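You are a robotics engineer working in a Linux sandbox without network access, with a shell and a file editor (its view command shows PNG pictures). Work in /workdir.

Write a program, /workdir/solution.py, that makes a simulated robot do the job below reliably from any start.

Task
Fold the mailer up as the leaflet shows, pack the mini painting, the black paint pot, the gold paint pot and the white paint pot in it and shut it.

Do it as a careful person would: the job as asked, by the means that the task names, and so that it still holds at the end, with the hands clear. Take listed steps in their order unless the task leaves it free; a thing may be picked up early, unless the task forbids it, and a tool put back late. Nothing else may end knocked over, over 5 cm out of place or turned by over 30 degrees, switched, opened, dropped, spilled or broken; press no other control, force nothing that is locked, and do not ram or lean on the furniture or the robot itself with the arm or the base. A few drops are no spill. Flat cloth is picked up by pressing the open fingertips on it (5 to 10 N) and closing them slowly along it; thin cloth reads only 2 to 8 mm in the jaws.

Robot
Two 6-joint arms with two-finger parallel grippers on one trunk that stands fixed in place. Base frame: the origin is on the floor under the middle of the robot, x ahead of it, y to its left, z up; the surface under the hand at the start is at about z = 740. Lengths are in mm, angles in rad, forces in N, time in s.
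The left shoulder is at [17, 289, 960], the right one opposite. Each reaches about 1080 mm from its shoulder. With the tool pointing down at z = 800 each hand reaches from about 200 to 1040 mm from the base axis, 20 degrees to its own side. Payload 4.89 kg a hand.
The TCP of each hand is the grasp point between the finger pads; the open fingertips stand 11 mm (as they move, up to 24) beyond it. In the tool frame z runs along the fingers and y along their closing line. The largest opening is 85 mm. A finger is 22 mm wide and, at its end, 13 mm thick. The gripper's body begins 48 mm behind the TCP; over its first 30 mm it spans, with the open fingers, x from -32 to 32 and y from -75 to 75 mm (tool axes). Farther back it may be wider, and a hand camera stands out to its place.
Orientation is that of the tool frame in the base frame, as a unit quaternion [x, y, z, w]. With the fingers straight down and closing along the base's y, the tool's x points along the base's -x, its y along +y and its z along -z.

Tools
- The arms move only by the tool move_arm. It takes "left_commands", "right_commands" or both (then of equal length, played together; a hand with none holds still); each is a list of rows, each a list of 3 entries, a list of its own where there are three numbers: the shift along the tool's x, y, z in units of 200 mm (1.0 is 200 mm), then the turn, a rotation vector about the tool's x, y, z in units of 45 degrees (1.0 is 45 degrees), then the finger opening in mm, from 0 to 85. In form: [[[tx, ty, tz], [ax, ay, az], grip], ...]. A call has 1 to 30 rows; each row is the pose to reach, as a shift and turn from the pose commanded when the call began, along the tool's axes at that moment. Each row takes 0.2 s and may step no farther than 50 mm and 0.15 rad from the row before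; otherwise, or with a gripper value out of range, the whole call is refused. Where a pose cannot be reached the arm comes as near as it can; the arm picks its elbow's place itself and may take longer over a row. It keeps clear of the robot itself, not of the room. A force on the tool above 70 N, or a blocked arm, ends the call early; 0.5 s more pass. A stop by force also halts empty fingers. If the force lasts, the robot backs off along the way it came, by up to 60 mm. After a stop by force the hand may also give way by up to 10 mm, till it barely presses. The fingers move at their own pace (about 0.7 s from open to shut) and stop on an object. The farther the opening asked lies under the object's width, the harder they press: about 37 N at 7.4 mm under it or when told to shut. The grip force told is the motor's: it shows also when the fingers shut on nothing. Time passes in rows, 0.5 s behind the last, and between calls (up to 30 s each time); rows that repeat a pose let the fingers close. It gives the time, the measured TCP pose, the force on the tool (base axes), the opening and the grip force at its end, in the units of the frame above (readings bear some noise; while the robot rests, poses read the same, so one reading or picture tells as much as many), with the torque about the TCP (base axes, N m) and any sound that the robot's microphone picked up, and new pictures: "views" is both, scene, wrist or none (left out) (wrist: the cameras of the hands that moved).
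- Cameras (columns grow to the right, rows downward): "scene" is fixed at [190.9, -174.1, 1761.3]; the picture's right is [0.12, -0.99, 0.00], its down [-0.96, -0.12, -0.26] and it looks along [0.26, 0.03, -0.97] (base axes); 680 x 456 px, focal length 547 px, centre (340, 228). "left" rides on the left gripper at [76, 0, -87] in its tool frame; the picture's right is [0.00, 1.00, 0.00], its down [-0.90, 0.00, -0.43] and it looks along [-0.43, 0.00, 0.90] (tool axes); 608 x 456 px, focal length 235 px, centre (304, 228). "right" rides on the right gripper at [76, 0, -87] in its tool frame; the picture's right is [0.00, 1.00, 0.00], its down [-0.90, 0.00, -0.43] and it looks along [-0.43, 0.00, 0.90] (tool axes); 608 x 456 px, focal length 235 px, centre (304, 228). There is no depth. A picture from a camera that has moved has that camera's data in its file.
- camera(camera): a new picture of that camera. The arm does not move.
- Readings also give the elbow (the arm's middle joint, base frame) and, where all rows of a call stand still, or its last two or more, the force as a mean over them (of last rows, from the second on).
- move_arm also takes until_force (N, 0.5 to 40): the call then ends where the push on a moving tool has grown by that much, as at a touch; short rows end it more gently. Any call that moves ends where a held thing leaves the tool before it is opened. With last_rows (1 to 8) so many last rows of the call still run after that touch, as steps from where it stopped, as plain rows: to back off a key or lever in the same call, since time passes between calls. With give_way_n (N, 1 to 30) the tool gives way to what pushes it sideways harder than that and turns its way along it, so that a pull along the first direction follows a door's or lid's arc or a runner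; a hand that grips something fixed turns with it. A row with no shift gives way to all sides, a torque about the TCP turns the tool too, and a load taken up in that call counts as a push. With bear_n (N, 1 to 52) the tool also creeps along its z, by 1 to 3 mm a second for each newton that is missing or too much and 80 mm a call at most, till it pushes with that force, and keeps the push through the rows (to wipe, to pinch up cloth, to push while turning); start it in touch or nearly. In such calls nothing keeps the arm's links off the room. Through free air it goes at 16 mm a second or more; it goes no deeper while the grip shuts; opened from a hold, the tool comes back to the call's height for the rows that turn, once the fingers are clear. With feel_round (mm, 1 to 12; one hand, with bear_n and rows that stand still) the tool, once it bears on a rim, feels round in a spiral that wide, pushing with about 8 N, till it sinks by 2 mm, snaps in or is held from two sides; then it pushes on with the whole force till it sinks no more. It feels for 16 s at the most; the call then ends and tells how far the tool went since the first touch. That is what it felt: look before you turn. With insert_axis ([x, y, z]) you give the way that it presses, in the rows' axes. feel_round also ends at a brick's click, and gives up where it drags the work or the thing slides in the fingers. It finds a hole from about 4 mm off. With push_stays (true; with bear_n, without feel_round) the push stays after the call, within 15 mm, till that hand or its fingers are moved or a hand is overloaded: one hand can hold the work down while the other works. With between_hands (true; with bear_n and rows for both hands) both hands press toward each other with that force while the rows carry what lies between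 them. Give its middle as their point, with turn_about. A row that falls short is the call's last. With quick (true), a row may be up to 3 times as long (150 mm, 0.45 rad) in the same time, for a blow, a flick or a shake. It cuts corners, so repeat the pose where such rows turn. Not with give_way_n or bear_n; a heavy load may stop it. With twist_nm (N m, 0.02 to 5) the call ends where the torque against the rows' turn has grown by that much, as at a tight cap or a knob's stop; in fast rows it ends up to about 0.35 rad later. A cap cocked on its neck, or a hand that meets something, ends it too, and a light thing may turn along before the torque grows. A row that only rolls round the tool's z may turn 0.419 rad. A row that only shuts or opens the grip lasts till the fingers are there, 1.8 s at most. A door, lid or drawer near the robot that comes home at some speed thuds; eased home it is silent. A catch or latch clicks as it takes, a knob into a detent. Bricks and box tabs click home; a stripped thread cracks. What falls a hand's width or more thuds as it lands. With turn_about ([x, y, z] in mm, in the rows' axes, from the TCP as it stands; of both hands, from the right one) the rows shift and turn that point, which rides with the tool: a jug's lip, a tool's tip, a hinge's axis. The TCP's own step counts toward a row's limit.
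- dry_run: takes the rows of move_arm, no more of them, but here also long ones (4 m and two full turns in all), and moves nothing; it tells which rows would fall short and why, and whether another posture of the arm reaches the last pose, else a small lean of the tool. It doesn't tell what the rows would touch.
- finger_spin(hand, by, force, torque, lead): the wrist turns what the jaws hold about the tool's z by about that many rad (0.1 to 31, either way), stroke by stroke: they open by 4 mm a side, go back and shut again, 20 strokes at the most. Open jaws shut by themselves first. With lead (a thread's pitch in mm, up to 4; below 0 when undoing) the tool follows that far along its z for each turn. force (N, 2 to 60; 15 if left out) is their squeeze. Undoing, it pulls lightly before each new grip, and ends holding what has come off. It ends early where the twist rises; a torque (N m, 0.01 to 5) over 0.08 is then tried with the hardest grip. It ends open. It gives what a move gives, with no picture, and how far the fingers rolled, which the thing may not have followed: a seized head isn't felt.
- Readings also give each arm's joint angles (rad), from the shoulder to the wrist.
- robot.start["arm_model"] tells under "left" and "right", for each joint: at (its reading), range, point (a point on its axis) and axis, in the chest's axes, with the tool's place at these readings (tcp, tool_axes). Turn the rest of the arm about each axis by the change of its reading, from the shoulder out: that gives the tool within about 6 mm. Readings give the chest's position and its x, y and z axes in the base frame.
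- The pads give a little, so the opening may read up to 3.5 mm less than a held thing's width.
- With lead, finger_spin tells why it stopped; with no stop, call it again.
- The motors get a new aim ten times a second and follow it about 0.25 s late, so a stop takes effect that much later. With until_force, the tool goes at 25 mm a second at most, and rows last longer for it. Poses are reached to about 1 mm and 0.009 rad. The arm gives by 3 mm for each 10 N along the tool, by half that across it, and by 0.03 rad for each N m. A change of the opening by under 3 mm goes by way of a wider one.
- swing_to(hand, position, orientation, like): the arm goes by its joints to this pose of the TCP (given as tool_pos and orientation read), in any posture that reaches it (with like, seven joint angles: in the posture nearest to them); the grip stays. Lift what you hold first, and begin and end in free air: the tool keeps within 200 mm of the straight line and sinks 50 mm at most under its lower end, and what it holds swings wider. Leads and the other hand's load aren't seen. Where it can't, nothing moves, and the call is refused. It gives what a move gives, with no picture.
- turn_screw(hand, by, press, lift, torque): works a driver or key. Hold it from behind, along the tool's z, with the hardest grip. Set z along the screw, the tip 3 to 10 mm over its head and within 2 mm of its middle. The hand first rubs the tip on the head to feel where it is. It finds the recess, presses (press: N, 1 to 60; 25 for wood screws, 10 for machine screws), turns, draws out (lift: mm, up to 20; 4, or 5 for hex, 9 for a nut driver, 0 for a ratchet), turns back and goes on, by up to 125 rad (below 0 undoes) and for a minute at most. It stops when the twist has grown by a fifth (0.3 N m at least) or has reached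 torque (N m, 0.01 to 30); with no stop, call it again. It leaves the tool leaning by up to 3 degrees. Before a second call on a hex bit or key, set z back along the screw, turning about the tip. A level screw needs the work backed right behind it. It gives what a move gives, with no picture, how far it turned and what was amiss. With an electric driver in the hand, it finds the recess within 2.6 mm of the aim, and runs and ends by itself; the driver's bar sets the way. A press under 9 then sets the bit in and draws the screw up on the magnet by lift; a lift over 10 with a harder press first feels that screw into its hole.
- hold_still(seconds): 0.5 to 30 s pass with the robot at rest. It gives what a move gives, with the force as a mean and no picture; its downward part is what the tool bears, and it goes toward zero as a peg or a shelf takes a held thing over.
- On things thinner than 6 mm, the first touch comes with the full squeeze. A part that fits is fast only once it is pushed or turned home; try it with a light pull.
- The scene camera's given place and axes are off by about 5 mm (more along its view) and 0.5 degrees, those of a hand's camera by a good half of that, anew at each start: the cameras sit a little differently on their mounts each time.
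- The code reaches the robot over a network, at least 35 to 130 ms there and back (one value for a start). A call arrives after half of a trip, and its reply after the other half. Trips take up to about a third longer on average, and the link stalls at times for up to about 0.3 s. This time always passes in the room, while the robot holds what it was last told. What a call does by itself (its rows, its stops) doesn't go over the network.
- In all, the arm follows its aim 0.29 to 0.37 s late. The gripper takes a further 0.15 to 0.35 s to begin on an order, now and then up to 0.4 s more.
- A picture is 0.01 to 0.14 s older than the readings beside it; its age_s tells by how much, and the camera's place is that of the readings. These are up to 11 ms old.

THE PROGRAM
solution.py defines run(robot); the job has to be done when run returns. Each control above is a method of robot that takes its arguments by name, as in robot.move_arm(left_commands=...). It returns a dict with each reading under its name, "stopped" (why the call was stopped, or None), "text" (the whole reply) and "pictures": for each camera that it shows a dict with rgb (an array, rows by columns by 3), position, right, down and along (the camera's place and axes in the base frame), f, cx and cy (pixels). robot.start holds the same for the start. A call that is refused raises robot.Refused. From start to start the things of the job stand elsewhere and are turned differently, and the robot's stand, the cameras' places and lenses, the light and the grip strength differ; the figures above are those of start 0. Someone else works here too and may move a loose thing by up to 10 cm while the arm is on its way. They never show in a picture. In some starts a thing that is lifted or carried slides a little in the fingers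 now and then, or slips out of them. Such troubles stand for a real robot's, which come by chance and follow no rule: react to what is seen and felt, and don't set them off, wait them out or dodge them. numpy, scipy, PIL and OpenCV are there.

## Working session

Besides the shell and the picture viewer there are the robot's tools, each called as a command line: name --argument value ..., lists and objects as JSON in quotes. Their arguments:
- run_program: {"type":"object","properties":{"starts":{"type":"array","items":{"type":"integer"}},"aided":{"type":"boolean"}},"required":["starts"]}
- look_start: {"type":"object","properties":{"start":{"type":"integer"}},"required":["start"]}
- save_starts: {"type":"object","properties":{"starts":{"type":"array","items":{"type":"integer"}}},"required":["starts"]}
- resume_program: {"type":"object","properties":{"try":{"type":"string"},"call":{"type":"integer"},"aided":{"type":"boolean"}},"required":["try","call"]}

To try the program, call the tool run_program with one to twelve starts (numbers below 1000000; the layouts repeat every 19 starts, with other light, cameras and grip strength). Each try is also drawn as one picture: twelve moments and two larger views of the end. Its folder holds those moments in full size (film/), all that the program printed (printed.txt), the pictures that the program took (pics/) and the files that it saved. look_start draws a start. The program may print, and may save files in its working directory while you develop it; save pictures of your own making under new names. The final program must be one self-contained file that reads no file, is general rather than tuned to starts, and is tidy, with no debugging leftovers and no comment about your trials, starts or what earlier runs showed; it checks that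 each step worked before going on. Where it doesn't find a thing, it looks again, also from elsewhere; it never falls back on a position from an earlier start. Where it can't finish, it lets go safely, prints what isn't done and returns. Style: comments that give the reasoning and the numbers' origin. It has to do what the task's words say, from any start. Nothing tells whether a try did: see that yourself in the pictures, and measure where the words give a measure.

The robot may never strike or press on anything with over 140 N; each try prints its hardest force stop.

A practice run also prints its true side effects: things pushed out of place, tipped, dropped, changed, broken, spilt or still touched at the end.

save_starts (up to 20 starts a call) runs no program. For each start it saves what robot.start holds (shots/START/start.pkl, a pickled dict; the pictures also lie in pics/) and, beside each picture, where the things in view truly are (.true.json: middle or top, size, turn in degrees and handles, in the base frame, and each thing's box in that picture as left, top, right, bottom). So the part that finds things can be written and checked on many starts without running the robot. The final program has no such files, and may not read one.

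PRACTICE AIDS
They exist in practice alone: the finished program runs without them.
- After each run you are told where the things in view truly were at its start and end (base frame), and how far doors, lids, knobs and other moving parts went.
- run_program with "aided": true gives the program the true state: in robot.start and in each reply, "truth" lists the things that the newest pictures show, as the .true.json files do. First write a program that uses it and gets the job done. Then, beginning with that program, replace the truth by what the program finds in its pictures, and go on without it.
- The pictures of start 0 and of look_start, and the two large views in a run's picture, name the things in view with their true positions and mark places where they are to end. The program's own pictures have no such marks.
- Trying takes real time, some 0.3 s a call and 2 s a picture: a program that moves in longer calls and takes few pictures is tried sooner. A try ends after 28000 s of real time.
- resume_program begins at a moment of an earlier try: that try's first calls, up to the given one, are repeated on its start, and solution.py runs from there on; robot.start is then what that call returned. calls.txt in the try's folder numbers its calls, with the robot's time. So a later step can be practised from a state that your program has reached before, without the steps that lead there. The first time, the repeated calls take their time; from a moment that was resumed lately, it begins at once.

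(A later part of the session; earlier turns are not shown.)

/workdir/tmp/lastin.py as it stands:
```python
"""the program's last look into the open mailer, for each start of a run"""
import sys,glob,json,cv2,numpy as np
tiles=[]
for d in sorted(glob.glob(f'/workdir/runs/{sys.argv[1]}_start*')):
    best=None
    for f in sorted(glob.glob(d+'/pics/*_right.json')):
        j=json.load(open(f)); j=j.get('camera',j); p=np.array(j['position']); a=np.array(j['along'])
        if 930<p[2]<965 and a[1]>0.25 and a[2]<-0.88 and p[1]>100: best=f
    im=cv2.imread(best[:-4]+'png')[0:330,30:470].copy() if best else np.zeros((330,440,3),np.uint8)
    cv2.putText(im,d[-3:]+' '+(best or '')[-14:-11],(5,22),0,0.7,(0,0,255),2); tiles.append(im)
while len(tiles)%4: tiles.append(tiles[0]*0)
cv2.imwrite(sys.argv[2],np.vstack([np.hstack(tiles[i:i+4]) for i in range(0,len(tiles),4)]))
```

run_program --starts '[177,178,179,180,181,182,183,184,185,186,187,188]'

```text
start 177: the program ran to its end; ended at 897 s after 453 calls; force stops 0; side effects: none; picture: runs/072_start177/film.png
truly, at the start (base frame, mm): mailer middle [423.0, 220.0, 741.0], turned -60.0 degrees; mini painting middle [389.0, -158.0, 754.0], turned -162.0 degrees; mailer inside top [426.0, 222.0, 743.0], turned -60.0 degrees; black paint pot middle [468.0, -77.0, 758.0], turned -174.0 degrees; gold paint pot middle [486.0, -153.0, 758.0], turned -165.0 degrees; white paint pot middle [504.0, -229.0, 758.0], turned -156.0 degrees; mailer tuck flap middle [622.0, 335.0, 741.0], turned to -0.0 degrees (shut 90.0, open 0.0); mailer right lid wing middle [608.0, 213.0, 741.0], turned to 0.0 degrees (shut 90.0, open 0.0); mailer lid middle [558.0, 299.0, 741.0], turned to -0.0 degrees (shut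 90.0, open 0.0); mailer leaflet middle [753.0, -77.0, 873.0], turned -84.0 degrees; mailer right back ear middle [545.0, 164.0, 741.0], turned to 0.0 degrees (shut 90.0, open 0.0); mailer back wall middle [491.0, 260.0, 741.0], turned to -0.0 degrees (shut 90.0, open 0.0); mailer left lid wing middle [509.0, 385.0, 741.0], turned to 0.0 degrees (shut 90.0, open 0.0); small goods board middle [438.0, -167.0, 743.0], turned -166.0 degrees; mailer left back ear middle [435.0, 354.0, 741.0], turned to 0.0 degrees (shut 90.0, open 0.0); mailer right outer wall middle [482.0, 118.0, 741.0], turned to -0.0 degrees (shut 90.0, open 0.0)
truly, at the end (base frame, mm): mailer right wall top middle [505.0, 250.0, 797.0], turned to 90.4 degrees (shut 90.0, open 0.0); mailer left wall top middle [502.0, 425.0, 796.0], turned to 90.6 degrees (shut 90.0, open 0.0); mailer right lid wing middle [507.0, 259.0, 774.0], turned to 92.3 degrees (shut 90.0, open 0.0); mailer left lid wing middle [505.0, 416.0, 774.0], turned to 91.2 degrees (shut 90.0, open 0.0); mailer left outer wall middle [502.0, 428.0, 769.0], turned to 89.5 degrees (shut 90.0, open 0.0); mailer right outer wall middle [505.0, 246.0, 769.0], turned to 89.5 degrees (shut 90.0, open 0.0); mailer right inner wall middle [505.0, 253.0, 770.0], turned to 88.8 degrees (shut 90.0, open 0.0); mailer left inner wall middle [502.0, 421.0, 770.0], turned to 88.7 degrees (shut 90.0, open 0.0); mailer lid middle [506.0, 337.0, 794.0], turned to 93.4 degrees (shut 90.0, open 0.0); mailer front wall middle [453.0, 337.0, 769.0], turned to 91.4 degrees (shut 90.0, open 0.0); mailer tuck flap middle [456.0, 337.0, 768.0], turned to 85.9 degrees (shut 90.0, open 0.0); mailer back wall middle [555.0, 338.0, 769.0], turned to 89.2 degrees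 (shut 90.0, open 0.0); mailer leaflet middle [753.0, -77.0, 873.0], turned -84.0 degrees; small goods board middle [438.0, -164.0, 743.0], turned -166.0 degrees
truly, parts that move: mailer tuck flap turns from 90 (shut) to 0 (open) degrees: -0 at the start, -0 to 112.8 on the way, 85.9 at the end; mailer right lid wing turns from 90 (shut) to 0 (open) degrees: 0 at the start, 0 to 157 on the way, 92.3 at the end; mailer lid turns from 90 (shut) to 0 (open) degrees: -0 at the start, -0 to 93.4 on the way, 93.4 at the end; mailer right back ear turns from 90 (shut) to 0 (open) degrees: 0 at the start, -14.4 to 166.1 on the way, 89.6 at the end; mailer back wall turns from 90 (shut) to 0 (open) degrees: -0 at the start, -0 to 149.3 on the way, 89.2 at the end; mailer left lid wing turns from 90 (shut) to 0 (open) degrees: 0 at the start, 0 to 155.3 on the way, 91.2 at the end; mailer left back ear turns from 90 (shut) to 0 (open) degrees: 0 at the start, -32.4 to 165.8 on the way, 89.4 at the end; mailer right outer wall turns from 90 (shut) to 0 (open) degrees: -0 at the start, -0 to 90.8 on the way, 89.5 at the end
Setback: stopped in row 11 (right hand): the held thing left the tool; the commanded pose is now the measured one.
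Setback: stopped in row 8 (right hand): the held thing left the tool; the commanded pose is now the measured one.
The mailer is folded, packed and shut.

start 178: the program ran to its end; ended at 800 s after 410 calls; force stops 0; side effects: none; picture: runs/072_start178/film.png
truly, at the start (base frame, mm): mailer middle [456.0, 247.0, 741.0], turned -58.0 degrees; mini painting middle [533.0, -238.0, 754.0], turned -27.0 degrees; mailer inside top [459.0, 249.0, 743.0], turned -58.0 degrees; black paint pot middle [421.0, -242.0, 758.0], turned -39.0 degrees; gold paint pot middle [461.0, -175.0, 758.0], turned -30.0 degrees; white paint pot middle [501.0, -107.0, 758.0], turned -21.0 degrees; mailer right outer wall middle [519.0, 147.0, 741.0], turned to -0.0 degrees (shut 90.0, open 0.0); mailer right wall top middle [536.0, 121.0, 741.0], turned to -0.0 degrees (shut 90.0, open 0.0); mailer right back ear middle [580.0, 196.0, 741.0], turned to 0.0 degrees (shut 90.0, open 0.0); mailer right inner wall middle [552.0, 95.0, 741.0], turned to -0.0 degrees (shut 90.0, open 0.0); mailer right front ear middle [449.0, 112.0, 741.0], turned to -0.0 degrees (shut 90.0, open 0.0); mailer back wall middle [523.0, 289.0, 741.0], turned to -0.0 degrees (shut 90.0, open 0.0); mailer right lid wing middle [642.0, 247.0, 741.0], turned to 0.0 degrees (shut 90.0, open 0.0); mailer front wall middle [389.0, 204.0, 741.0], turned to 0.0 degrees (shut 90.0, open 0.0); mailer lid middle [588.0, 331.0, 741.0], turned to -0.0 degrees (shut 90.0, open 0.0); small goods board middle [505.0, -198.0, 743.0], turned -31.0 degrees
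truly, at the end (base frame, mm): mailer right wall top middle [503.0, 246.0, 797.0], turned to 89.0 degrees (shut 90.0, open 0.0); mailer left wall top middle [503.0, 422.0, 796.0], turned to 92.6 degrees (shut 90.0, open 0.0); mailer right lid wing middle [506.0, 255.0, 774.0], turned to 91.7 degrees (shut 90.0, open 0.0); mailer left lid wing middle [506.0, 413.0, 774.0], turned to 91.5 degrees (shut 90.0, open 0.0); mailer right outer wall middle [503.0, 243.0, 769.0], turned to 89.5 degrees (shut 90.0, open 0.0); mailer left outer wall middle [503.0, 425.0, 769.0], turned to 89.5 degrees (shut 90.0, open 0.0); mailer right inner wall middle [503.0, 250.0, 770.0], turned to 90.3 degrees (shut 90.0, open 0.0); mailer left inner wall middle [503.0, 418.0, 770.0], turned to 86.6 degrees (shut 90.0, open 0.0); mailer lid middle [506.0, 334.0, 794.0], turned to 93.5 degrees (shut 90.0, open 0.0); mailer front wall middle [452.0, 334.0, 769.0], turned to 91.4 degrees (shut 90.0, open 0.0); mailer tuck flap middle [455.0, 334.0, 768.0], turned to 85.9 degrees (shut 90.0, open 0.0); mailer back wall middle [555.0, 334.0, 769.0], turned to 89.2 degrees (shut 90.0, open 0.0)
truly, parts that move: mailer right outer wall turns from 90 (shut) to 0 (open) degrees: -0 at the start, -0 to 90.8 on the way, 89.5 at the end; mailer right wall top turns from 90 (shut) to 0 (open) degrees: -0 at the start, -0 to 97.9 on the way, 89 at the end; mailer right back ear turns from 90 (shut) to 0 (open) degrees: 0 at the start, -12.9 to 164.5 on the way, 89.4 at the end; mailer right inner wall turns from 90 (shut) to 0 (open) degrees: -0 at the start, -0 to 110.3 on the way, 90.3 at the end; mailer right front ear turns from 90 (shut) to 0 (open) degrees: -0 at the start, -20.9 to 171.8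 on the way, 89.4 at the end; mailer back wall turns from 90 (shut) to 0 (open) degrees: -0 at the start, -0 to 148.7 on the way, 89.2 at the end; mailer right lid wing turns from 90 (shut) to 0 (open) degrees: 0 at the start, 0 to 156 on the way, 91.7 at the end; mailer front wall turns from 90 (shut) to 0 (open) degrees: 0 at the start, 0 to 143.8 on the way, 91.4 at the end
Setback: the white paint pot is not in the fingers.
The mailer is folded, packed and shut.

start 179: the program ran to its end; ended at 818 s after 395 calls; force stops 0; side effects: none; picture: runs/072_start179/film.png
truly, at the start (base frame, mm): mailer middle [447.0, 303.0, 741.0], turned -114.0 degrees; mini painting middle [492.0, -113.0, 754.0], turned -102.0 degrees; mailer inside top [450.0, 302.0, 743.0], turned -114.0 degrees; black paint pot middle [460.0, -5.0, 758.0], turned -114.0 degrees; gold paint pot middle [535.0, -26.0, 758.0], turned -105.0 degrees; white paint pot middle [610.0, -47.0, 758.0], turned -96.0 degrees; mailer back wall middle [519.0, 271.0, 741.0], turned to -0.0 degrees (shut 90.0, open 0.0); mailer left back ear middle [562.0, 372.0, 741.0], turned to 0.0 degrees (shut 90.0, open 0.0); mailer lid middle [590.0, 240.0, 741.0], turned to -0.0 degrees (shut 90.0, open 0.0); mailer left lid wing middle [631.0, 331.0, 741.0], turned to 0.0 degrees (shut 90.0, open 0.0); mailer left outer wall middle [495.0, 412.0, 741.0], turned to -0.0 degrees (shut 90.0, open 0.0); mailer right back ear middle [473.0, 171.0, 741.0], turned to 0.0 degrees (shut 90.0, open 0.0); mailer left wall top middle [507.0, 440.0, 741.0], turned to -0.0 degrees (shut 90.0, open 0.0); mailer right lid wing middle [550.0, 149.0, 741.0], turned to 0.0 degrees (shut 90.0, open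 0.0); mailer tuck flap middle [657.0, 210.0, 741.0], turned to -0.0 degrees (shut 90.0, open 0.0); mailer front wall middle [375.0, 335.0, 741.0], turned to 0.0 degrees (shut 90.0, open 0.0)
truly, at the end (base frame, mm): mailer left wall top middle [504.0, 425.0, 797.0], turned to 89.7 degrees (shut 90.0, open 0.0); mailer right wall top middle [508.0, 250.0, 797.0], turned to 90.3 degrees (shut 90.0, open 0.0); mailer left lid wing middle [507.0, 416.0, 774.0], turned to 91.4 degrees (shut 90.0, open 0.0); mailer left outer wall middle [504.0, 428.0, 769.0], turned to 89.5 degrees (shut 90.0, open 0.0); mailer right lid wing middle [510.0, 259.0, 774.0], turned to 92.5 degrees (shut 90.0, open 0.0); mailer left inner wall middle [504.0, 421.0, 770.0], turned to 89.5 degrees (shut 90.0, open 0.0); mailer right outer wall middle [508.0, 246.0, 769.0], turned to 89.5 degrees (shut 90.0, open 0.0); mailer right inner wall middle [508.0, 253.0, 770.0], turned to 89.0 degrees (shut 90.0, open 0.0); mailer lid middle [508.0, 337.0, 794.0], turned to 93.4 degrees (shut 90.0, open 0.0); mailer front wall middle [455.0, 336.0, 769.0], turned to 91.4 degrees (shut 90.0, open 0.0); mailer back wall middle [558.0, 338.0, 769.0], turned to 89.2 degrees (shut 90.0, open 0.0); small goods board middle [523.0, -75.0, 743.0], turned -106.0 degrees
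truly, parts that move: mailer back wall turns from 90 (shut) to 0 (open) degrees: -0 at the start, -0.1 to 148.4 on the way, 89.2 at the end; mailer left back ear turns from 90 (shut) to 0 (open) degrees: 0 at the start, -28.2 to 164.8 on the way, 89.4 at the end; mailer lid turns from 90 (shut) to 0 (open) degrees: -0 at the start, -0 to 93.4 on the way, 93.4 at the end; mailer left lid wing turns from 90 (shut) to 0 (open) degrees: 0 at the start, 0 to 156.2 on the way, 91.4 at the end; mailer left outer wall turns from 90 (shut) to 0 (open) degrees: -0 at the start, -0.2 to 90.7 on the way, 89.5 at the end; mailer right back ear turns from 90 (shut) to 0 (open) degrees: 0 at the start, -12.3 to 165.4 on the way, 89.4 at the end; mailer left wall top turns from 90 (shut) to 0 (open) degrees: -0 at the start, -0 to 97.6 on the way, 89.7 at the end; mailer right lid wing turns from 90 (shut) to 0 (open) degrees: 0 at the start, 0 to 158.1 on the way, 92.5 at the end
The mailer is folded, packed and shut.

start 180: the program ran to its end; ended at 802 s after 399 calls; force stops 0; side effects: none; picture: runs/072_start180/film.png
truly, at the start (base frame, mm): mailer middle [458.0, 198.0, 741.0], turned -91.0 degrees; mini painting middle [491.0, -204.0, 754.0], turned -130.0 degrees; mailer inside top [462.0, 198.0, 743.0], turned -91.0 degrees; black paint pot middle [514.0, -94.0, 758.0], turned -142.0 degrees; gold paint pot middle [570.0, -148.0, 758.0], turned -133.0 degrees; white paint pot middle [626.0, -202.0, 758.0], turned -124.0 degrees; mailer left lid wing middle [616.0, 295.0, 741.0], turned to 0.0 degrees (shut 90.0, open 0.0); mailer lid middle [614.0, 196.0, 741.0], turned to -0.0 degrees (shut 90.0, open 0.0); mailer left back ear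 middle [537.0, 306.0, 741.0], turned to 0.0 degrees (shut 90.0, open 0.0); mailer tuck flap middle [688.0, 195.0, 741.0], turned to -0.0 degrees (shut 90.0, open 0.0); mailer back wall middle [537.0, 197.0, 741.0], turned to -0.0 degrees (shut 90.0, open 0.0); mailer left outer wall middle [459.0, 316.0, 741.0], turned to -0.0 degrees (shut 90.0, open 0.0); mailer left wall top middle [460.0, 347.0, 741.0], turned to -0.0 degrees (shut 90.0, open 0.0); mailer right lid wing middle [613.0, 96.0, 741.0], turned to 0.0 degrees (shut 90.0, open 0.0); mailer left inner wall middle [460.0, 377.0, 741.0], turned to -0.0 degrees (shut 90.0, open 0.0); mailer right back ear middle [534.0, 87.0, 741.0], turned to 0.0 degrees (shut 90.0, open 0.0)
truly, at the end (base frame, mm): mailer left wall top middle [495.0, 429.0, 797.0], turned to 87.9 degrees (shut 90.0, open 0.0); mailer right wall top middle [497.0, 254.0, 797.0], turned to 88.5 degrees (shut 90.0, open 0.0); mailer left lid wing middle [498.0, 420.0, 774.0], turned to 91.6 degrees (shut 90.0, open 0.0); mailer right lid wing middle [500.0, 263.0, 774.0], turned to 92.3 degrees (shut 90.0, open 0.0); mailer left outer wall middle [495.0, 433.0, 769.0], turned to 89.5 degrees (shut 90.0, open 0.0); mailer right outer wall middle [497.0, 250.0, 769.0], turned to 89.5 degrees (shut 90.0, open 0.0); mailer left inner wall middle [495.0, 425.0, 770.0], turned to 91.4 degrees (shut 90.0, open 0.0); mailer right inner wall middle [497.0, 258.0, 770.0], turned to 90.8 degrees (shut 90.0, open 0.0); mailer lid middle [498.0, 341.0, 794.0], turned to 93.4 degrees (shut 90.0, open 0.0); mailer front wall middle [445.0, 341.0, 769.0], turned to 91.4 degrees (shut 90.0, open 0.0); mailer back wall middle [548.0, 342.0, 769.0], turned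 to 89.2 degrees (shut 90.0, open 0.0)
truly, parts that move: mailer left lid wing turns from 90 (shut) to 0 (open) degrees: 0 at the start, 0 to 155.8 on the way, 91.6 at the end; mailer lid turns from 90 (shut) to 0 (open) degrees: -0 at the start, -2.9 to 93.4 on the way, 93.4 at the end; mailer left back ear turns from 90 (shut) to 0 (open) degrees: 0 at the start, -29.6 to 166.3 on the way, 89.5 at the end; mailer tuck flap turns from 90 (shut) to 0 (open) degrees: -0 at the start, -0 to 116 on the way, 85.9 at the end; mailer back wall turns from 90 (shut) to 0 (open) degrees: -0 at the start, -0 to 148.7 on the way, 89.2 at the end; mailer left outer wall turns from 90 (shut) to 0 (open) degrees: -0 at the start, -0.2 to 90.7 on the way, 89.5 at the end; mailer left wall top turns from 90 (shut) to 0 (open) degrees: -0 at the start, -0 to 96.4 on the way, 87.9 at the end; mailer right lid wing turns from 90 (shut) to 0 (open) degrees: 0 at the start, 0 to 157.1 on the way, 92.3 at the end
The mailer is folded, packed and shut.

start 181: the program ran to its end; ended at 841 s after 398 calls; force stops 0; side effects: none; picture: runs/072_start181/film.png
truly, at the start (base frame, mm): mailer middle [461.0, 171.0, 741.0], turned -112.0 degrees; mini painting middle [588.0, -153.0, 754.0], turned 88.0 degrees; mailer inside top [464.0, 170.0, 743.0], turned -112.0 degrees; black paint pot middle [638.0, -254.0, 758.0], turned 76.0 degrees; gold paint pot middle [561.0, -246.0, 758.0], turned 85.0 degrees; white paint pot middle [483.0, -238.0, 758.0], turned 94.0 degrees; small goods board middle [564.0, -196.0, 743.0], turned 84.0 degrees; mailer left lid wing middle [643.0, 205.0, 741.0], turned to 0.0 degrees (shut 90.0, open 0.0); mailer left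 back ear middle [573.0, 244.0, 741.0], turned to 0.0 degrees (shut 90.0, open 0.0); mailer leaflet middle [831.0, -196.0, 873.0], turned -87.0 degrees; mailer lid middle [606.0, 113.0, 741.0], turned to -0.0 degrees (shut 90.0, open 0.0); mailer tuck flap middle [674.0, 86.0, 741.0], turned to -0.0 degrees (shut 90.0, open 0.0); mailer back wall middle [534.0, 142.0, 741.0], turned to -0.0 degrees (shut 90.0, open 0.0); mailer left outer wall middle [505.0, 281.0, 741.0], turned to -0.0 degrees (shut 90.0, open 0.0); mailer left wall top middle [516.0, 310.0, 741.0], turned to -0.0 degrees (shut 90.0, open 0.0); mailer left inner wall middle [527.0, 338.0, 741.0], turned to -0.0 degrees (shut 90.0, open 0.0)
truly, at the end (base frame, mm): mailer inside top [505.0, 343.0, 743.0], turned -90.0 degrees; mailer right wall top middle [501.0, 255.0, 797.0], turned to 86.8 degrees (shut 90.0, open 0.0); mailer left wall top middle [501.0, 430.0, 797.0], turned to 87.6 degrees (shut 90.0, open 0.0); mailer right lid wing middle [504.0, 264.0, 774.0], turned to 93.0 degrees (shut 90.0, open 0.0); mailer right outer wall middle [501.0, 252.0, 769.0], turned to 89.5 degrees (shut 90.0, open 0.0); mailer left lid wing middle [503.0, 422.0, 774.0], turned to 90.7 degrees (shut 90.0, open 0.0); mailer right inner wall middle [501.0, 259.0, 770.0], turned to 92.4 degrees (shut 90.0, open 0.0); mailer left outer wall middle [501.0, 434.0, 769.0], turned to 89.5 degrees (shut 90.0, open 0.0); mailer left inner wall middle [501.0, 426.0, 770.0], turned to 91.7 degrees (shut 90.0, open 0.0); mailer lid middle [503.0, 343.0, 794.0], turned to 93.4 degrees (shut 90.0, open 0.0); mailer front wall middle [450.0, 342.0, 769.0], turned to 91.4 degrees (shut 90.0, open 0.0); mailer back wall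 middle [553.0, 343.0, 769.0], turned to 89.2 degrees (shut 90.0, open 0.0)
truly, parts that move: mailer left lid wing turns from 90 (shut) to 0 (open) degrees: 0 at the start, 0 to 156.9 on the way, 90.7 at the end; mailer left back ear turns from 90 (shut) to 0 (open) degrees: 0 at the start, -27.9 to 164 on the way, 89.4 at the end; mailer lid turns from 90 (shut) to 0 (open) degrees: -0 at the start, -0.4 to 93.4 on the way, 93.4 at the end; mailer tuck flap turns from 90 (shut) to 0 (open) degrees: -0 at the start, -0 to 114.7 on the way, 85.9 at the end; mailer back wall turns from 90 (shut) to 0 (open) degrees: -0 at the start, -0.1 to 148.3 on the way, 89.2 at the end; mailer left outer wall turns from 90 (shut) to 0 (open) degrees: -0 at the start, -0.2 to 90.7 on the way, 89.5 at the end; mailer left wall top turns from 90 (shut) to 0 (open) degrees: -0 at the start, -0 to 96.5 on the way, 87.6 at the end; mailer left inner wall turns from 90 (shut) to 0 (open) degrees: -0 at the start, -0 to 101.5 on the way, 91.7 at the end
The mailer is folded, packed and shut.

start 182: the program ran to its end; ended at 826 s after 404 calls; force stops 0; side effects: none; picture: runs/072_start182/film.png
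truly, at the start (base frame, mm): mailer middle [813.0, 201.0, 741.0], turned -30.0 degrees; mini painting middle [787.0, -124.0, 754.0], turned 157.0 degrees; mailer inside top [815.0, 205.0, 743.0], turned -30.0 degrees; black paint pot middle [899.0, -114.0, 758.0], turned 145.0 degrees; gold paint pot middle [863.0, -184.0, 758.0], turned 154.0 degrees; white paint pot middle [827.0, -253.0, 758.0], turned 163.0 degrees; mailer left inner wall middle [657.0, 291.0, 741.0], turned to -0.0 degrees (shut 90.0, open 0.0); mailer left wall top middle [683.0, 276.0, 741.0], turned to -0.0 degrees (shut 90.0, open 0.0); mailer left outer wall middle [710.0, 260.0, 741.0], turned to -0.0 degrees (shut 90.0, open 0.0); mailer left front ear middle [679.0, 189.0, 741.0], turned to -0.0 degrees (shut 90.0, open 0.0); mailer left back ear middle [756.0, 323.0, 741.0], turned to 0.0 degrees (shut 90.0, open 0.0); small goods board middle [817.0, -162.0, 743.0], turned 153.0 degrees; mailer front wall middle [773.0, 133.0, 741.0], turned to 0.0 degrees (shut 90.0, open 0.0); mailer left lid wing middle [805.0, 387.0, 741.0], turned to 0.0 degrees (shut 90.0, open 0.0); mailer back wall middle [852.0, 270.0, 741.0], turned to -0.0 degrees (shut 90.0, open 0.0)
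truly, at the end (base frame, mm): mailer left wall top middle [716.0, 311.0, 797.0], turned to 87.5 degrees (shut 90.0, open 0.0); mailer right wall top middle [710.0, 135.0, 797.0], turned to 86.1 degrees (shut 90.0, open 0.0); mailer left lid wing middle [718.0, 302.0, 774.0], turned to 91.7 degrees (shut 90.0, open 0.0); mailer right lid wing middle [713.0, 144.0, 774.0], turned to 91.7 degrees (shut 90.0, open 0.0); mailer left outer wall middle [716.0, 314.0, 769.0], turned to 89.5 degrees (shut 90.0, open 0.0); mailer right outer wall middle [710.0, 132.0, 769.0], turned to 89.5 degrees (shut 90.0, open 0.0); mailer left inner wall middle [716.0, 307.0, 770.0], turned to 91.7 degrees (shut 90.0, open 0.0); mailer right inner wall middle [710.0, 139.0, 770.0], turned to 93.1 degrees (shut 90.0, open 0.0); mailer lid middle [715.0, 223.0, 794.0], turned to 93.4 degrees (shut 90.0, open 0.0); mailer front wall middle [662.0, 225.0, 769.0], turned to 91.4 degrees (shut 90.0, open 0.0); mailer tuck flap middle [665.0, 225.0, 768.0], turned to 85.9 degrees (shut 90.0, open 0.0); mailer back wall middle [765.0, 222.0, 769.0], turned to 89.2 degrees (shut 90.0, open 0.0); small goods board middle [817.0, -162.0, 743.0], turned 153.0 degrees
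truly, parts that move: mailer left inner wall turns from 90 (shut) to 0 (open) degrees: -0 at the start, -0 to 109.3 on the way, 91.7 at the end; mailer left wall top turns from 90 (shut) to 0 (open) degrees: -0 at the start, -0 to 97.5 on the way, 87.5 at the end; mailer left outer wall turns from 90 (shut) to 0 (open) degrees: -0 at the start, -0.2 to 90.8 on the way, 89.5 at the end; mailer left front ear turns from 90 (shut) to 0 (open) degrees: -0 at the start, -16.5 to 169.3 on the way, 89.5 at the end; mailer left back ear turns from 90 (shut) to 0 (open) degrees: 0 at the start, -28.2 to 166.1 on the way, 89.4 at the end; mailer front wall turns from 90 (shut) to 0 (open) degrees: 0 at the start, 0 to 142.2 on the way, 91.4 at the end; mailer left lid wing turns from 90 (shut) to 0 (open) degrees: 0 at the start, 0 to 156.9 on the way, 91.7 at the end; mailer back wall turns from 90 (shut) to 0 (open) degrees: -0 at the start, -0.1 to 148.3 on the way, 89.2 at the end
The mailer is folded, packed and shut.

start 183: the program ran to its end; ended at 828 s after 399 calls; force stops 0; side effects: none; picture: runs/072_start183/film.png
truly, at the start (base frame, mm): mailer middle [484.0, 292.0, 741.0], turned -100.0 degrees; mini painting middle [442.0, -122.0, 754.0], turned 160.0 degrees; mailer inside top [488.0, 292.0, 743.0], turned -100.0 degrees; black paint pot middle [554.0, -106.0, 758.0], turned 148.0 degrees; gold paint pot middle [522.0, -177.0, 758.0], turned 157.0 degrees; white paint pot middle [489.0, -248.0, 758.0], turned 166.0 degrees; mailer back wall middle [562.0, 279.0, 741.0], turned to -0.0 degrees (shut 90.0, open 0.0); mailer lid middle [638.0, 266.0, 741.0], turned to -0.0 degrees (shut 90.0, open 0.0); mailer right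 back ear middle [542.0, 171.0, 741.0], turned to 0.0 degrees (shut 90.0, open 0.0); mailer left back ear middle [579.0, 388.0, 741.0], turned to 0.0 degrees (shut 90.0, open 0.0); mailer right lid wing middle [622.0, 168.0, 741.0], turned to 0.0 degrees (shut 90.0, open 0.0); mailer left lid wing middle [656.0, 364.0, 741.0], turned to 0.0 degrees (shut 90.0, open 0.0); mailer tuck flap middle [711.0, 254.0, 741.0], turned to -0.0 degrees (shut 90.0, open 0.0); mailer leaflet middle [755.0, -147.0, 873.0], turned -92.0 degrees; mailer right outer wall middle [464.0, 176.0, 741.0], turned to -0.0 degrees (shut 90.0, open 0.0); mailer left outer wall middle [504.0, 409.0, 741.0], turned to -0.0 degrees (shut 90.0, open 0.0)
truly, at the end (base frame, mm): mailer right wall top middle [505.0, 244.0, 797.0], turned to 85.7 degrees (shut 90.0, open 0.0); mailer left wall top middle [506.0, 419.0, 797.0], turned to 85.6 degrees (shut 90.0, open 0.0); mailer right lid wing middle [508.0, 253.0, 774.0], turned to 92.3 degrees (shut 90.0, open 0.0); mailer left lid wing middle [509.0, 411.0, 774.0], turned to 91.8 degrees (shut 90.0, open 0.0); mailer right outer wall middle [505.0, 241.0, 769.0], turned to 89.5 degrees (shut 90.0, open 0.0); mailer left outer wall middle [506.0, 423.0, 769.0], turned to 89.5 degrees (shut 90.0, open 0.0); mailer right inner wall middle [505.0, 248.0, 770.0], turned to 93.5 degrees (shut 90.0, open 0.0); mailer left inner wall middle [506.0, 416.0, 770.0], turned to 93.6 degrees (shut 90.0, open 0.0); mailer lid middle [508.0, 332.0, 794.0], turned to 93.4 degrees (shut 90.0, open 0.0); mailer front wall middle [455.0, 332.0, 769.0], turned to 91.4 degrees (shut 90.0, open 0.0); mailer tuck flap middle [458.0, 332.0, 768.0], turned to 85.9 degrees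 (shut 90.0, open 0.0); mailer back wall middle [557.0, 331.0, 769.0], turned to 89.2 degrees (shut 90.0, open 0.0); small goods board middle [475.0, -159.0, 743.0], turned 156.0 degrees
truly, parts that move: mailer back wall turns from 90 (shut) to 0 (open) degrees: -0 at the start, -0 to 148.9 on the way, 89.2 at the end; mailer lid turns from 90 (shut) to 0 (open) degrees: -0 at the start, -0.2 to 93.4 on the way, 93.4 at the end; mailer right back ear turns from 90 (shut) to 0 (open) degrees: 0 at the start, -13.3 to 163.6 on the way, 89.4 at the end; mailer left back ear turns from 90 (shut) to 0 (open) degrees: 0 at the start, -30.4 to 165.1 on the way, 89.4 at the end; mailer right lid wing turns from 90 (shut) to 0 (open) degrees: 0 at the start, 0 to 156.9 on the way, 92.3 at the end; mailer left lid wing turns from 90 (shut) to 0 (open) degrees: 0 at the start, 0 to 156.3 on the way, 91.8 at the end; mailer tuck flap turns from 90 (shut) to 0 (open) degrees: -0 at the start, -0 to 116.4 on the way, 85.9 at the end; mailer right outer wall turns from 90 (shut) to 0 (open) degrees: -0 at the start, -0 to 90.7 on the way, 89.5 at the end
The mailer is folded, packed and shut.

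start 184: the program ran to its end; ended at 1010 s after 490 calls; force stops 0; side effects: none; picture: runs/072_start184/film.png
truly, at the start (base frame, mm): mailer middle [538.0, 237.0, 741.0], turned -95.0 degrees; mini painting middle [524.0, -117.0, 754.0], turned 170.0 degrees; mailer inside top [542.0, 236.0, 743.0], turned -95.0 degrees; black paint pot middle [631.0, -82.0, 758.0], turned 158.0 degrees; gold paint pot middle [612.0, -158.0, 758.0], turned 167.0 degrees; white paint pot middle [593.0, -233.0, 758.0], turned 176.0 degrees; mailer leaflet middle [836.0, -124.0, 873.0], turned -86.0 degrees; mailer left outer wall middle [548.0, 355.0, 741.0], turned to -0.0 degrees (shut 90.0, open 0.0); mailer left front ear middle [470.0, 353.0, 741.0], turned to -0.0 degrees (shut 90.0, open 0.0); mailer left wall top middle [551.0, 386.0, 741.0], turned to -0.0 degrees (shut 90.0, open 0.0); mailer front wall middle [460.0, 244.0, 741.0], turned to 0.0 degrees (shut 90.0, open 0.0); mailer left back ear middle [625.0, 339.0, 741.0], turned to 0.0 degrees (shut 90.0, open 0.0); mailer left inner wall middle [554.0, 415.0, 741.0], turned to -0.0 degrees (shut 90.0, open 0.0); mailer back wall middle [617.0, 230.0, 741.0], turned to -0.0 degrees (shut 90.0, open 0.0); small goods board middle [563.0, -147.0, 743.0], turned 166.0 degrees; mailer left lid wing middle [703.0, 322.0, 741.0], turned to 0.0 degrees (shut 90.0, open 0.0)
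truly, at the end (base frame, mm): mailer left wall top middle [518.0, 426.0, 796.0], turned to 91.6 degrees (shut 90.0, open 0.0); mailer right wall top middle [516.0, 251.0, 796.0], turned to 90.7 degrees (shut 90.0, open 0.0); mailer left lid wing middle [520.0, 417.0, 774.0], turned to 92.3 degrees (shut 90.0, open 0.0); mailer left outer wall middle [518.0, 430.0, 769.0], turned to 89.5 degrees (shut 90.0, open 0.0); mailer right lid wing middle [519.0, 260.0, 774.0], turned to 91.8 degrees (shut 90.0, open 0.0); mailer left inner wall middle [518.0, 422.0, 770.0], turned to 87.6 degrees (shut 90.0, open 0.0); mailer right outer wall middle [516.0, 247.0, 769.0], turned to 89.5 degrees (shut 90.0, open 0.0); mailer right inner wall middle [516.0, 255.0, 770.0], turned to 88.5 degrees (shut 90.0, open 0.0); mailer lid middle [519.0, 338.0, 794.0], turned to 93.4 degrees (shut 90.0, open 0.0); mailer front wall middle [466.0, 339.0, 769.0], turned to 91.4 degrees (shut 90.0, open 0.0); mailer back wall middle [569.0, 338.0, 769.0], turned to 89.3 degrees (shut 90.0, open 0.0); small goods board middle [563.0, -147.0, 743.0], turned 166.0 degrees
truly, parts that move: mailer left outer wall turns from 90 (shut) to 0 (open) degrees: -0 at the start, -0.2 to 90.7 on the way, 89.5 at the end; mailer left front ear turns from 90 (shut) to 0 (open) degrees: -0 at the start, -13.8 to 169.5 on the way, 89.5 at the end; mailer left wall top turns from 90 (shut) to 0 (open) degrees: -0 at the start, -0 to 97.9 on the way, 91.6 at the end; mailer front wall turns from 90 (shut) to 0 (open) degrees: 0 at the start, 0 to 141.3 on the way, 91.4 at the end; mailer left back ear turns from 90 (shut) to 0 (open) degrees: 0 at the start, -30.8 to 163 on the way, 89.4 at the end; mailer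 left inner wall turns from 90 (shut) to 0 (open) degrees: -0 at the start, -0 to 101.4 on the way, 87.6 at the end; mailer back wall turns from 90 (shut) to 0 (open) degrees: -0 at the start, -0.1 to 149 on the way, 89.3 at the end; mailer left lid wing turns from 90 (shut) to 0 (open) degrees: 0 at the start, 0 to 156.8 on the way, 92.3 at the end
Setback: stopped in row 8 (right hand): the held thing left the tool; the commanded pose is now the measured one.
The mailer is folded, packed and shut.

start 185: the program ran to its end; ended at 820 s after 412 calls; force stops 0; side effects: none; picture: runs/072_start185/film.png
truly, at the start (base frame, mm): mailer middle [460.0, 235.0, 741.0], turned -98.0 degrees; mini painting middle [484.0, -221.0, 754.0], turned -65.0 degrees; mailer inside top [464.0, 234.0, 743.0], turned -98.0 degrees; black paint pot middle [394.0, -153.0, 758.0], turned -77.0 degrees; gold paint pot middle [467.0, -126.0, 758.0], turned -68.0 degrees; white paint pot middle [540.0, -98.0, 758.0], turned -59.0 degrees; mailer lid middle [615.0, 212.0, 741.0], turned to -0.0 degrees (shut 90.0, open 0.0); mailer back wall middle [538.0, 223.0, 741.0], turned to -0.0 degrees (shut 90.0, open 0.0); mailer left lid wing middle [630.0, 310.0, 741.0], turned to 0.0 degrees (shut 90.0, open 0.0); mailer tuck flap middle [688.0, 201.0, 741.0], turned to -0.0 degrees (shut 90.0, open 0.0); mailer left back ear middle [553.0, 332.0, 741.0], turned to 0.0 degrees (shut 90.0, open 0.0); mailer right lid wing middle [601.0, 114.0, 741.0], turned to 0.0 degrees (shut 90.0, open 0.0); mailer right back ear middle [521.0, 115.0, 741.0], turned to 0.0 degrees (shut 90.0, open 0.0); mailer left outer wall middle [477.0, 352.0, 741.0], turned to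 -0.0 degrees (shut 90.0, open 0.0); mailer left wall top middle [482.0, 383.0, 741.0], turned to -0.0 degrees (shut 90.0, open 0.0); small goods board middle [487.0, -172.0, 743.0], turned -69.0 degrees
truly, at the end (base frame, mm): mailer left wall top middle [504.0, 430.0, 796.0], turned to 91.0 degrees (shut 90.0, open 0.0); mailer right wall top middle [507.0, 254.0, 797.0], turned to 83.5 degrees (shut 90.0, open 0.0); mailer left lid wing middle [507.0, 421.0, 774.0], turned to 91.3 degrees (shut 90.0, open 0.0); mailer right lid wing middle [510.0, 263.0, 774.0], turned to 92.9 degrees (shut 90.0, open 0.0); mailer left outer wall middle [504.0, 433.0, 769.0], turned to 89.5 degrees (shut 90.0, open 0.0); mailer right outer wall middle [507.0, 251.0, 769.0], turned to 89.5 degrees (shut 90.0, open 0.0); mailer right inner wall middle [507.0, 258.0, 771.0], turned to 95.7 degrees (shut 90.0, open 0.0); mailer left inner wall middle [504.0, 426.0, 770.0], turned to 88.3 degrees (shut 90.0, open 0.0); mailer lid middle [508.0, 342.0, 794.0], turned to 93.4 degrees (shut 90.0, open 0.0); mailer front wall middle [455.0, 341.0, 769.0], turned to 91.4 degrees (shut 90.0, open 0.0); mailer back wall middle [557.0, 343.0, 769.0], turned to 89.2 degrees (shut 90.0, open 0.0); small goods board middle [487.0, -172.0, 743.0], turned -69.0 degrees; mailer leaflet middle [774.0, -95.0, 873.0], turned -88.0 degrees
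truly, parts that move: mailer lid turns from 90 (shut) to 0 (open) degrees: -0 at the start, -0 to 93.4 on the way, 93.4 at the end; mailer back wall turns from 90 (shut) to 0 (open) degrees: -0 at the start, -0.1 to 148.2 on the way, 89.2 at the end; mailer left lid wing turns from 90 (shut) to 0 (open) degrees: 0 at the start, 0 to 156.3 on the way, 91.3 at the end; mailer tuck flap turns from 90 (shut) to 0 (open) degrees: -0 at the start, -0 to 118.3 on the way, 85.9 at the end; mailer left back ear turns from 90 (shut) to 0 (open) degrees: 0 at the start, -27.8 to 164.9 on the way, 89.4 at the end; mailer right lid wing turns from 90 (shut) to 0 (open) degrees: 0 at the start, 0 to 158.5 on the way, 92.9 at the end; mailer right back ear turns from 90 (shut) to 0 (open) degrees: 0 at the start, -12.2 to 162.7 on the way, 89.8 at the end; mailer left outer wall turns from 90 (shut) to 0 (open) degrees: -0 at the start, -0.2 to 90.7 on the way, 89.5 at the end
Setback: the mini painting has moved.
The mailer is folded, packed and shut.

start 186: the program ran to its end; ended at 817 s after 403 calls; force stops 0; side effects: none; picture: runs/072_start186/film.png
truly, at the start (base frame, mm): mailer middle [552.0, 179.0, 741.0], turned 6.0 degrees; mini painting middle [541.0, -166.0, 754.0], turned -79.0 degrees; mailer inside top [551.0, 183.0, 743.0], turned 6.0 degrees; black paint pot middle [470.0, -79.0, 758.0], turned -91.0 degrees; gold paint pot middle [547.0, -69.0, 758.0], turned -82.0 degrees; white paint pot middle [625.0, -60.0, 758.0], turned -73.0 degrees; mailer leaflet middle [841.0, -133.0, 873.0], turned -90.0 degrees; mailer right lid wing middle [634.0, 346.0, 741.0], turned to 0.0 degrees (shut 90.0, open 0.0); mailer right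 back ear middle [653.0, 268.0, 741.0], turned to 0.0 degrees (shut 90.0, open 0.0); mailer lid middle [535.0, 335.0, 741.0], turned to -0.0 degrees (shut 90.0, open 0.0); mailer tuck flap middle [527.0, 408.0, 741.0], turned to -0.0 degrees (shut 90.0, open 0.0); small goods board middle [555.0, -119.0, 743.0], turned -83.0 degrees; mailer back wall middle [543.0, 258.0, 741.0], turned to -0.0 degrees (shut 90.0, open 0.0); mailer right outer wall middle [670.0, 192.0, 741.0], turned to -0.0 degrees (shut 90.0, open 0.0); mailer right wall top middle [700.0, 195.0, 741.0], turned to -0.0 degrees (shut 90.0, open 0.0); mailer right inner wall middle [730.0, 199.0, 741.0], turned to -0.0 degrees (shut 90.0, open 0.0)
truly, at the end (base frame, mm): mailer right wall top middle [482.0, 251.0, 797.0], turned to 81.2 degrees (shut 90.0, open 0.0); mailer left wall top middle [487.0, 427.0, 797.0], turned to 81.4 degrees (shut 90.0, open 0.0); mailer right lid wing middle [484.0, 260.0, 774.0], turned to 91.5 degrees (shut 90.0, open 0.0); mailer right outer wall middle [482.0, 248.0, 769.0], turned to 89.6 degrees (shut 90.0, open 0.0); mailer right inner wall middle [482.0, 255.0, 771.0], turned to 98.0 degrees (shut 90.0, open 0.0); mailer left lid wing middle [489.0, 418.0, 774.0], turned to 90.7 degrees (shut 90.0, open 0.0); mailer left outer wall middle [487.0, 430.0, 769.0], turned to 89.5 degrees (shut 90.0, open 0.0); mailer left inner wall middle [487.0, 423.0, 771.0], turned to 97.7 degrees (shut 90.0, open 0.0); mailer lid middle [486.0, 339.0, 794.0], turned to 92.6 degrees (shut 90.0, open 0.0); mailer front wall middle [433.0, 341.0, 769.0], turned to 90.4 degrees (shut 90.0, open 0.0); mailer back wall middle [536.0, 338.0, 769.0], turned to 90.1 degrees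 (shut 90.0, open 0.0); small goods board middle [555.0, -119.0, 743.0], turned -83.0 degrees
truly, parts that move: mailer right lid wing turns from 90 (shut) to 0 (open) degrees: 0 at the start, 0 to 155.8 on the way, 91.5 at the end; mailer right back ear turns from 90 (shut) to 0 (open) degrees: 0 at the start, -13.6 to 163.9 on the way, 89.4 at the end; mailer lid turns from 90 (shut) to 0 (open) degrees: -0 at the start, -0 to 92.6 on the way, 92.6 at the end; mailer tuck flap turns from 90 (shut) to 0 (open) degrees: -0 at the start, -0 to 121 on the way, 86.9 at the end; mailer back wall turns from 90 (shut) to 0 (open) degrees: -0 at the start, -0.1 to 148.9 on the way, 90.1 at the end; mailer right outer wall turns from 90 (shut) to 0 (open) degrees: -0 at the start, -0 to 90.8 on the way, 89.6 at the end; mailer right wall top turns from 90 (shut) to 0 (open) degrees: -0 at the start, -0 to 89.8 on the way, 81.2 at the end; mailer right inner wall turns from 90 (shut) to 0 (open) degrees: -0 at the start, -0 to 110.2 on the way, 98 at the end
The mailer is folded, packed and shut.

start 187: the program ran to its end; ended at 790 s after 401 calls; force stops 0; side effects: none; picture: runs/072_start187/film.png
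truly, at the start (base frame, mm): mailer middle [602.0, 217.0, 741.0], turned -67.0 degrees; mini painting middle [602.0, -194.0, 754.0], turned 98.0 degrees; mailer inside top [606.0, 219.0, 743.0], turned -67.0 degrees; black paint pot middle [668.0, -285.0, 758.0], turned 86.0 degrees; gold paint pot middle [590.0, -290.0, 758.0], turned 95.0 degrees; white paint pot middle [512.0, -295.0, 758.0], turned 104.0 degrees; mailer right front ear middle [574.0, 86.0, 741.0], turned to -0.0 degrees (shut 90.0, open 0.0); mailer front wall middle [530.0, 187.0, 741.0], turned to 0.0 degrees (shut 90.0, open 0.0); small goods board middle [585.0, -240.0, 743.0], turned 94.0 degrees; mailer right outer wall middle [649.0, 108.0, 741.0], turned to -0.0 degrees (shut 90.0, open 0.0); mailer right wall top middle [661.0, 80.0, 741.0], turned to -0.0 degrees (shut 90.0, open 0.0); mailer right inner wall middle [672.0, 52.0, 741.0], turned to -0.0 degrees (shut 90.0, open 0.0); mailer right back ear middle [717.0, 147.0, 741.0], turned to 0.0 degrees (shut 90.0, open 0.0); mailer left front ear middle [488.0, 288.0, 741.0], turned to -0.0 degrees (shut 90.0, open 0.0); mailer back wall middle [675.0, 248.0, 741.0], turned to -0.0 degrees (shut 90.0, open 0.0); mailer left outer wall middle [556.0, 327.0, 741.0], turned to -0.0 degrees (shut 90.0, open 0.0)
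truly, at the end (base frame, mm): mailer left wall top middle [502.0, 426.0, 797.0], turned to 83.4 degrees (shut 90.0, open 0.0); mailer right wall top middle [510.0, 251.0, 797.0], turned to 82.3 degrees (shut 90.0, open 0.0); mailer left lid wing middle [505.0, 417.0, 774.0], turned to 91.8 degrees (shut 90.0, open 0.0); mailer right lid wing middle [512.0, 260.0, 774.0], turned to 91.9 degrees (shut 90.0, open 0.0); mailer left outer wall middle [502.0, 429.0, 769.0], turned to 89.5 degrees (shut 90.0, open 0.0); mailer left inner wall middle [502.0, 422.0, 771.0], turned to 95.8 degrees (shut 90.0, open 0.0); mailer right outer wall middle [510.0, 248.0, 769.0], turned to 89.6 degrees (shut 90.0, open 0.0); mailer right inner wall middle [509.0, 255.0, 771.0], turned to 96.9 degrees (shut 90.0, open 0.0); mailer lid middle [508.0, 339.0, 794.0], turned to 93.2 degrees (shut 90.0, open 0.0); mailer front wall middle [455.0, 336.0, 769.0], turned to 91.2 degrees (shut 90.0, open 0.0); mailer tuck flap middle [458.0, 336.0, 768.0], turned to 86.2 degrees (shut 90.0, open 0.0); mailer back wall middle [557.0, 341.0, 769.0], turned to 89.5 degrees (shut 90.0, open 0.0)
truly, parts that move: mailer right front ear turns from 90 (shut) to 0 (open) degrees: -0 at the start, -20.7 to 171.8 on the way, 89.4 at the end; mailer front wall turns from 90 (shut) to 0 (open) degrees: 0 at the start, 0 to 143.7 on the way, 91.2 at the end; mailer right outer wall turns from 90 (shut) to 0 (open) degrees: -0 at the start, -0 to 90.8 on the way, 89.6 at the end; mailer right wall top turns from 90 (shut) to 0 (open) degrees: -0 at the start, -0 to 93.6 on the way, 82.3 at the end; mailer right inner wall turns from 90 (shut) to 0 (open) degrees: -0 at the start, -0 to 99.9 on the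 way, 96.9 at the end; mailer right back ear turns from 90 (shut) to 0 (open) degrees: 0 at the start, -12.1 to 163.7 on the way, 89.8 at the end; mailer left front ear turns from 90 (shut) to 0 (open) degrees: -0 at the start, -20.7 to 169.5 on the way, 89.5 at the end; mailer back wall turns from 90 (shut) to 0 (open) degrees: -0 at the start, -0.1 to 148.2 on the way, 89.5 at the end
The mailer is folded, packed and shut.

start 188: the program ran to its end; ended at 781 s after 395 calls; force stops 0; side effects: none; picture: runs/072_start188/film.png
truly, at the start (base frame, mm): mailer middle [470.0, 204.0, 741.0], turned -58.0 degrees; mini painting middle [577.0, -155.0, 754.0], turned -5.0 degrees; mailer inside top [474.0, 207.0, 743.0], turned -58.0 degrees; black paint pot middle [474.0, -200.0, 758.0], turned -17.0 degrees; gold paint pot middle [486.0, -123.0, 758.0], turned -8.0 degrees; white paint pot middle [498.0, -46.0, 758.0], turned 1.0 degrees; mailer lid middle [603.0, 288.0, 741.0], turned to -0.0 degrees (shut 90.0, open 0.0); mailer tuck flap middle [665.0, 327.0, 741.0], turned to -0.0 degrees (shut 90.0, open 0.0); mailer left lid wing middle [550.0, 372.0, 741.0], turned to 0.0 degrees (shut 90.0, open 0.0); mailer back wall middle [537.0, 247.0, 741.0], turned to -0.0 degrees (shut 90.0, open 0.0); mailer left back ear middle [478.0, 339.0, 741.0], turned to 0.0 degrees (shut 90.0, open 0.0); mailer right lid wing middle [656.0, 204.0, 741.0], turned to 0.0 degrees (shut 90.0, open 0.0); mailer right back ear middle [595.0, 153.0, 741.0], turned to 0.0 degrees (shut 90.0, open 0.0); mailer left outer wall middle [407.0, 305.0, 741.0], turned to -0.0 degrees (shut 90.0, open 0.0); mailer left wall top middle [391.0, 331.0,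 741.0], turned to -0.0 degrees (shut 90.0, open 0.0); mailer left inner wall middle [375.0, 356.0, 741.0], turned to -0.0 degrees (shut 90.0, open 0.0)
truly, at the end (base frame, mm): mailer right wall top middle [501.0, 242.0, 797.0], turned to 88.6 degrees (shut 90.0, open 0.0); mailer left wall top middle [504.0, 418.0, 797.0], turned to 89.3 degrees (shut 90.0, open 0.0); mailer right lid wing middle [504.0, 251.0, 774.0], turned to 91.4 degrees (shut 90.0, open 0.0); mailer left lid wing middle [506.0, 408.0, 774.0], turned to 92.7 degrees (shut 90.0, open 0.0); mailer right outer wall middle [501.0, 239.0, 769.0], turned to 89.5 degrees (shut 90.0, open 0.0); mailer left outer wall middle [504.0, 421.0, 769.0], turned to 89.5 degrees (shut 90.0, open 0.0); mailer right inner wall middle [502.0, 246.0, 770.0], turned to 90.6 degrees (shut 90.0, open 0.0); mailer left inner wall middle [504.0, 414.0, 770.0], turned to 90.0 degrees (shut 90.0, open 0.0); mailer lid middle [505.0, 330.0, 794.0], turned to 93.4 degrees (shut 90.0, open 0.0); mailer front wall middle [452.0, 331.0, 769.0], turned to 91.4 degrees (shut 90.0, open 0.0); mailer back wall middle [554.0, 329.0, 769.0], turned to 89.2 degrees (shut 90.0, open 0.0); small goods board middle [536.0, -128.0, 743.0], turned -9.0 degrees
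truly, parts that move: mailer lid turns from 90 (shut) to 0 (open) degrees: -0 at the start, -1.1 to 93.5 on the way, 93.4 at the end; mailer tuck flap turns from 90 (shut) to 0 (open) degrees: -0 at the start, -0 to 120 on the way, 85.9 at the end; mailer left lid wing turns from 90 (shut) to 0 (open) degrees: 0 at the start, 0 to 158 on the way, 92.7 at the end; mailer back wall turns from 90 (shut) to 0 (open) degrees: -0 at the start, -0.1 to 149.9 on the way, 89.2 at the end; mailer left back ear turns from 90 (shut) to 0 (open) degrees: 0 at the start, -34.9 to 165.6 on the way, 89.5 at the end; mailer right lid wing turns from 90 (shut) to 0 (open) degrees: 0 at the start, 0 to 156.5 on the way, 91.4 at the end; mailer right back ear turns from 90 (shut) to 0 (open) degrees: 0 at the start, -15.2 to 164.2 on the way, 89.4 at the end; mailer left outer wall turns from 90 (shut) to 0 (open) degrees: -0 at the start, -0.2 to 90.7 on the way, 89.5 at the end
The mailer is folded, packed and shut.
```

```bash
cd /workdir && python3 tmp/lastin.py 072 tmp/in.png && python3 -c "
import cv2; im=cv2.imread('tmp/in.png'); cv2.imwrite('tmp/in.png',cv2.resize(im,None,fx=0.8,fy=0.8,interpolation=cv2.INTER_AREA))"
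```

```text
(no output)
```

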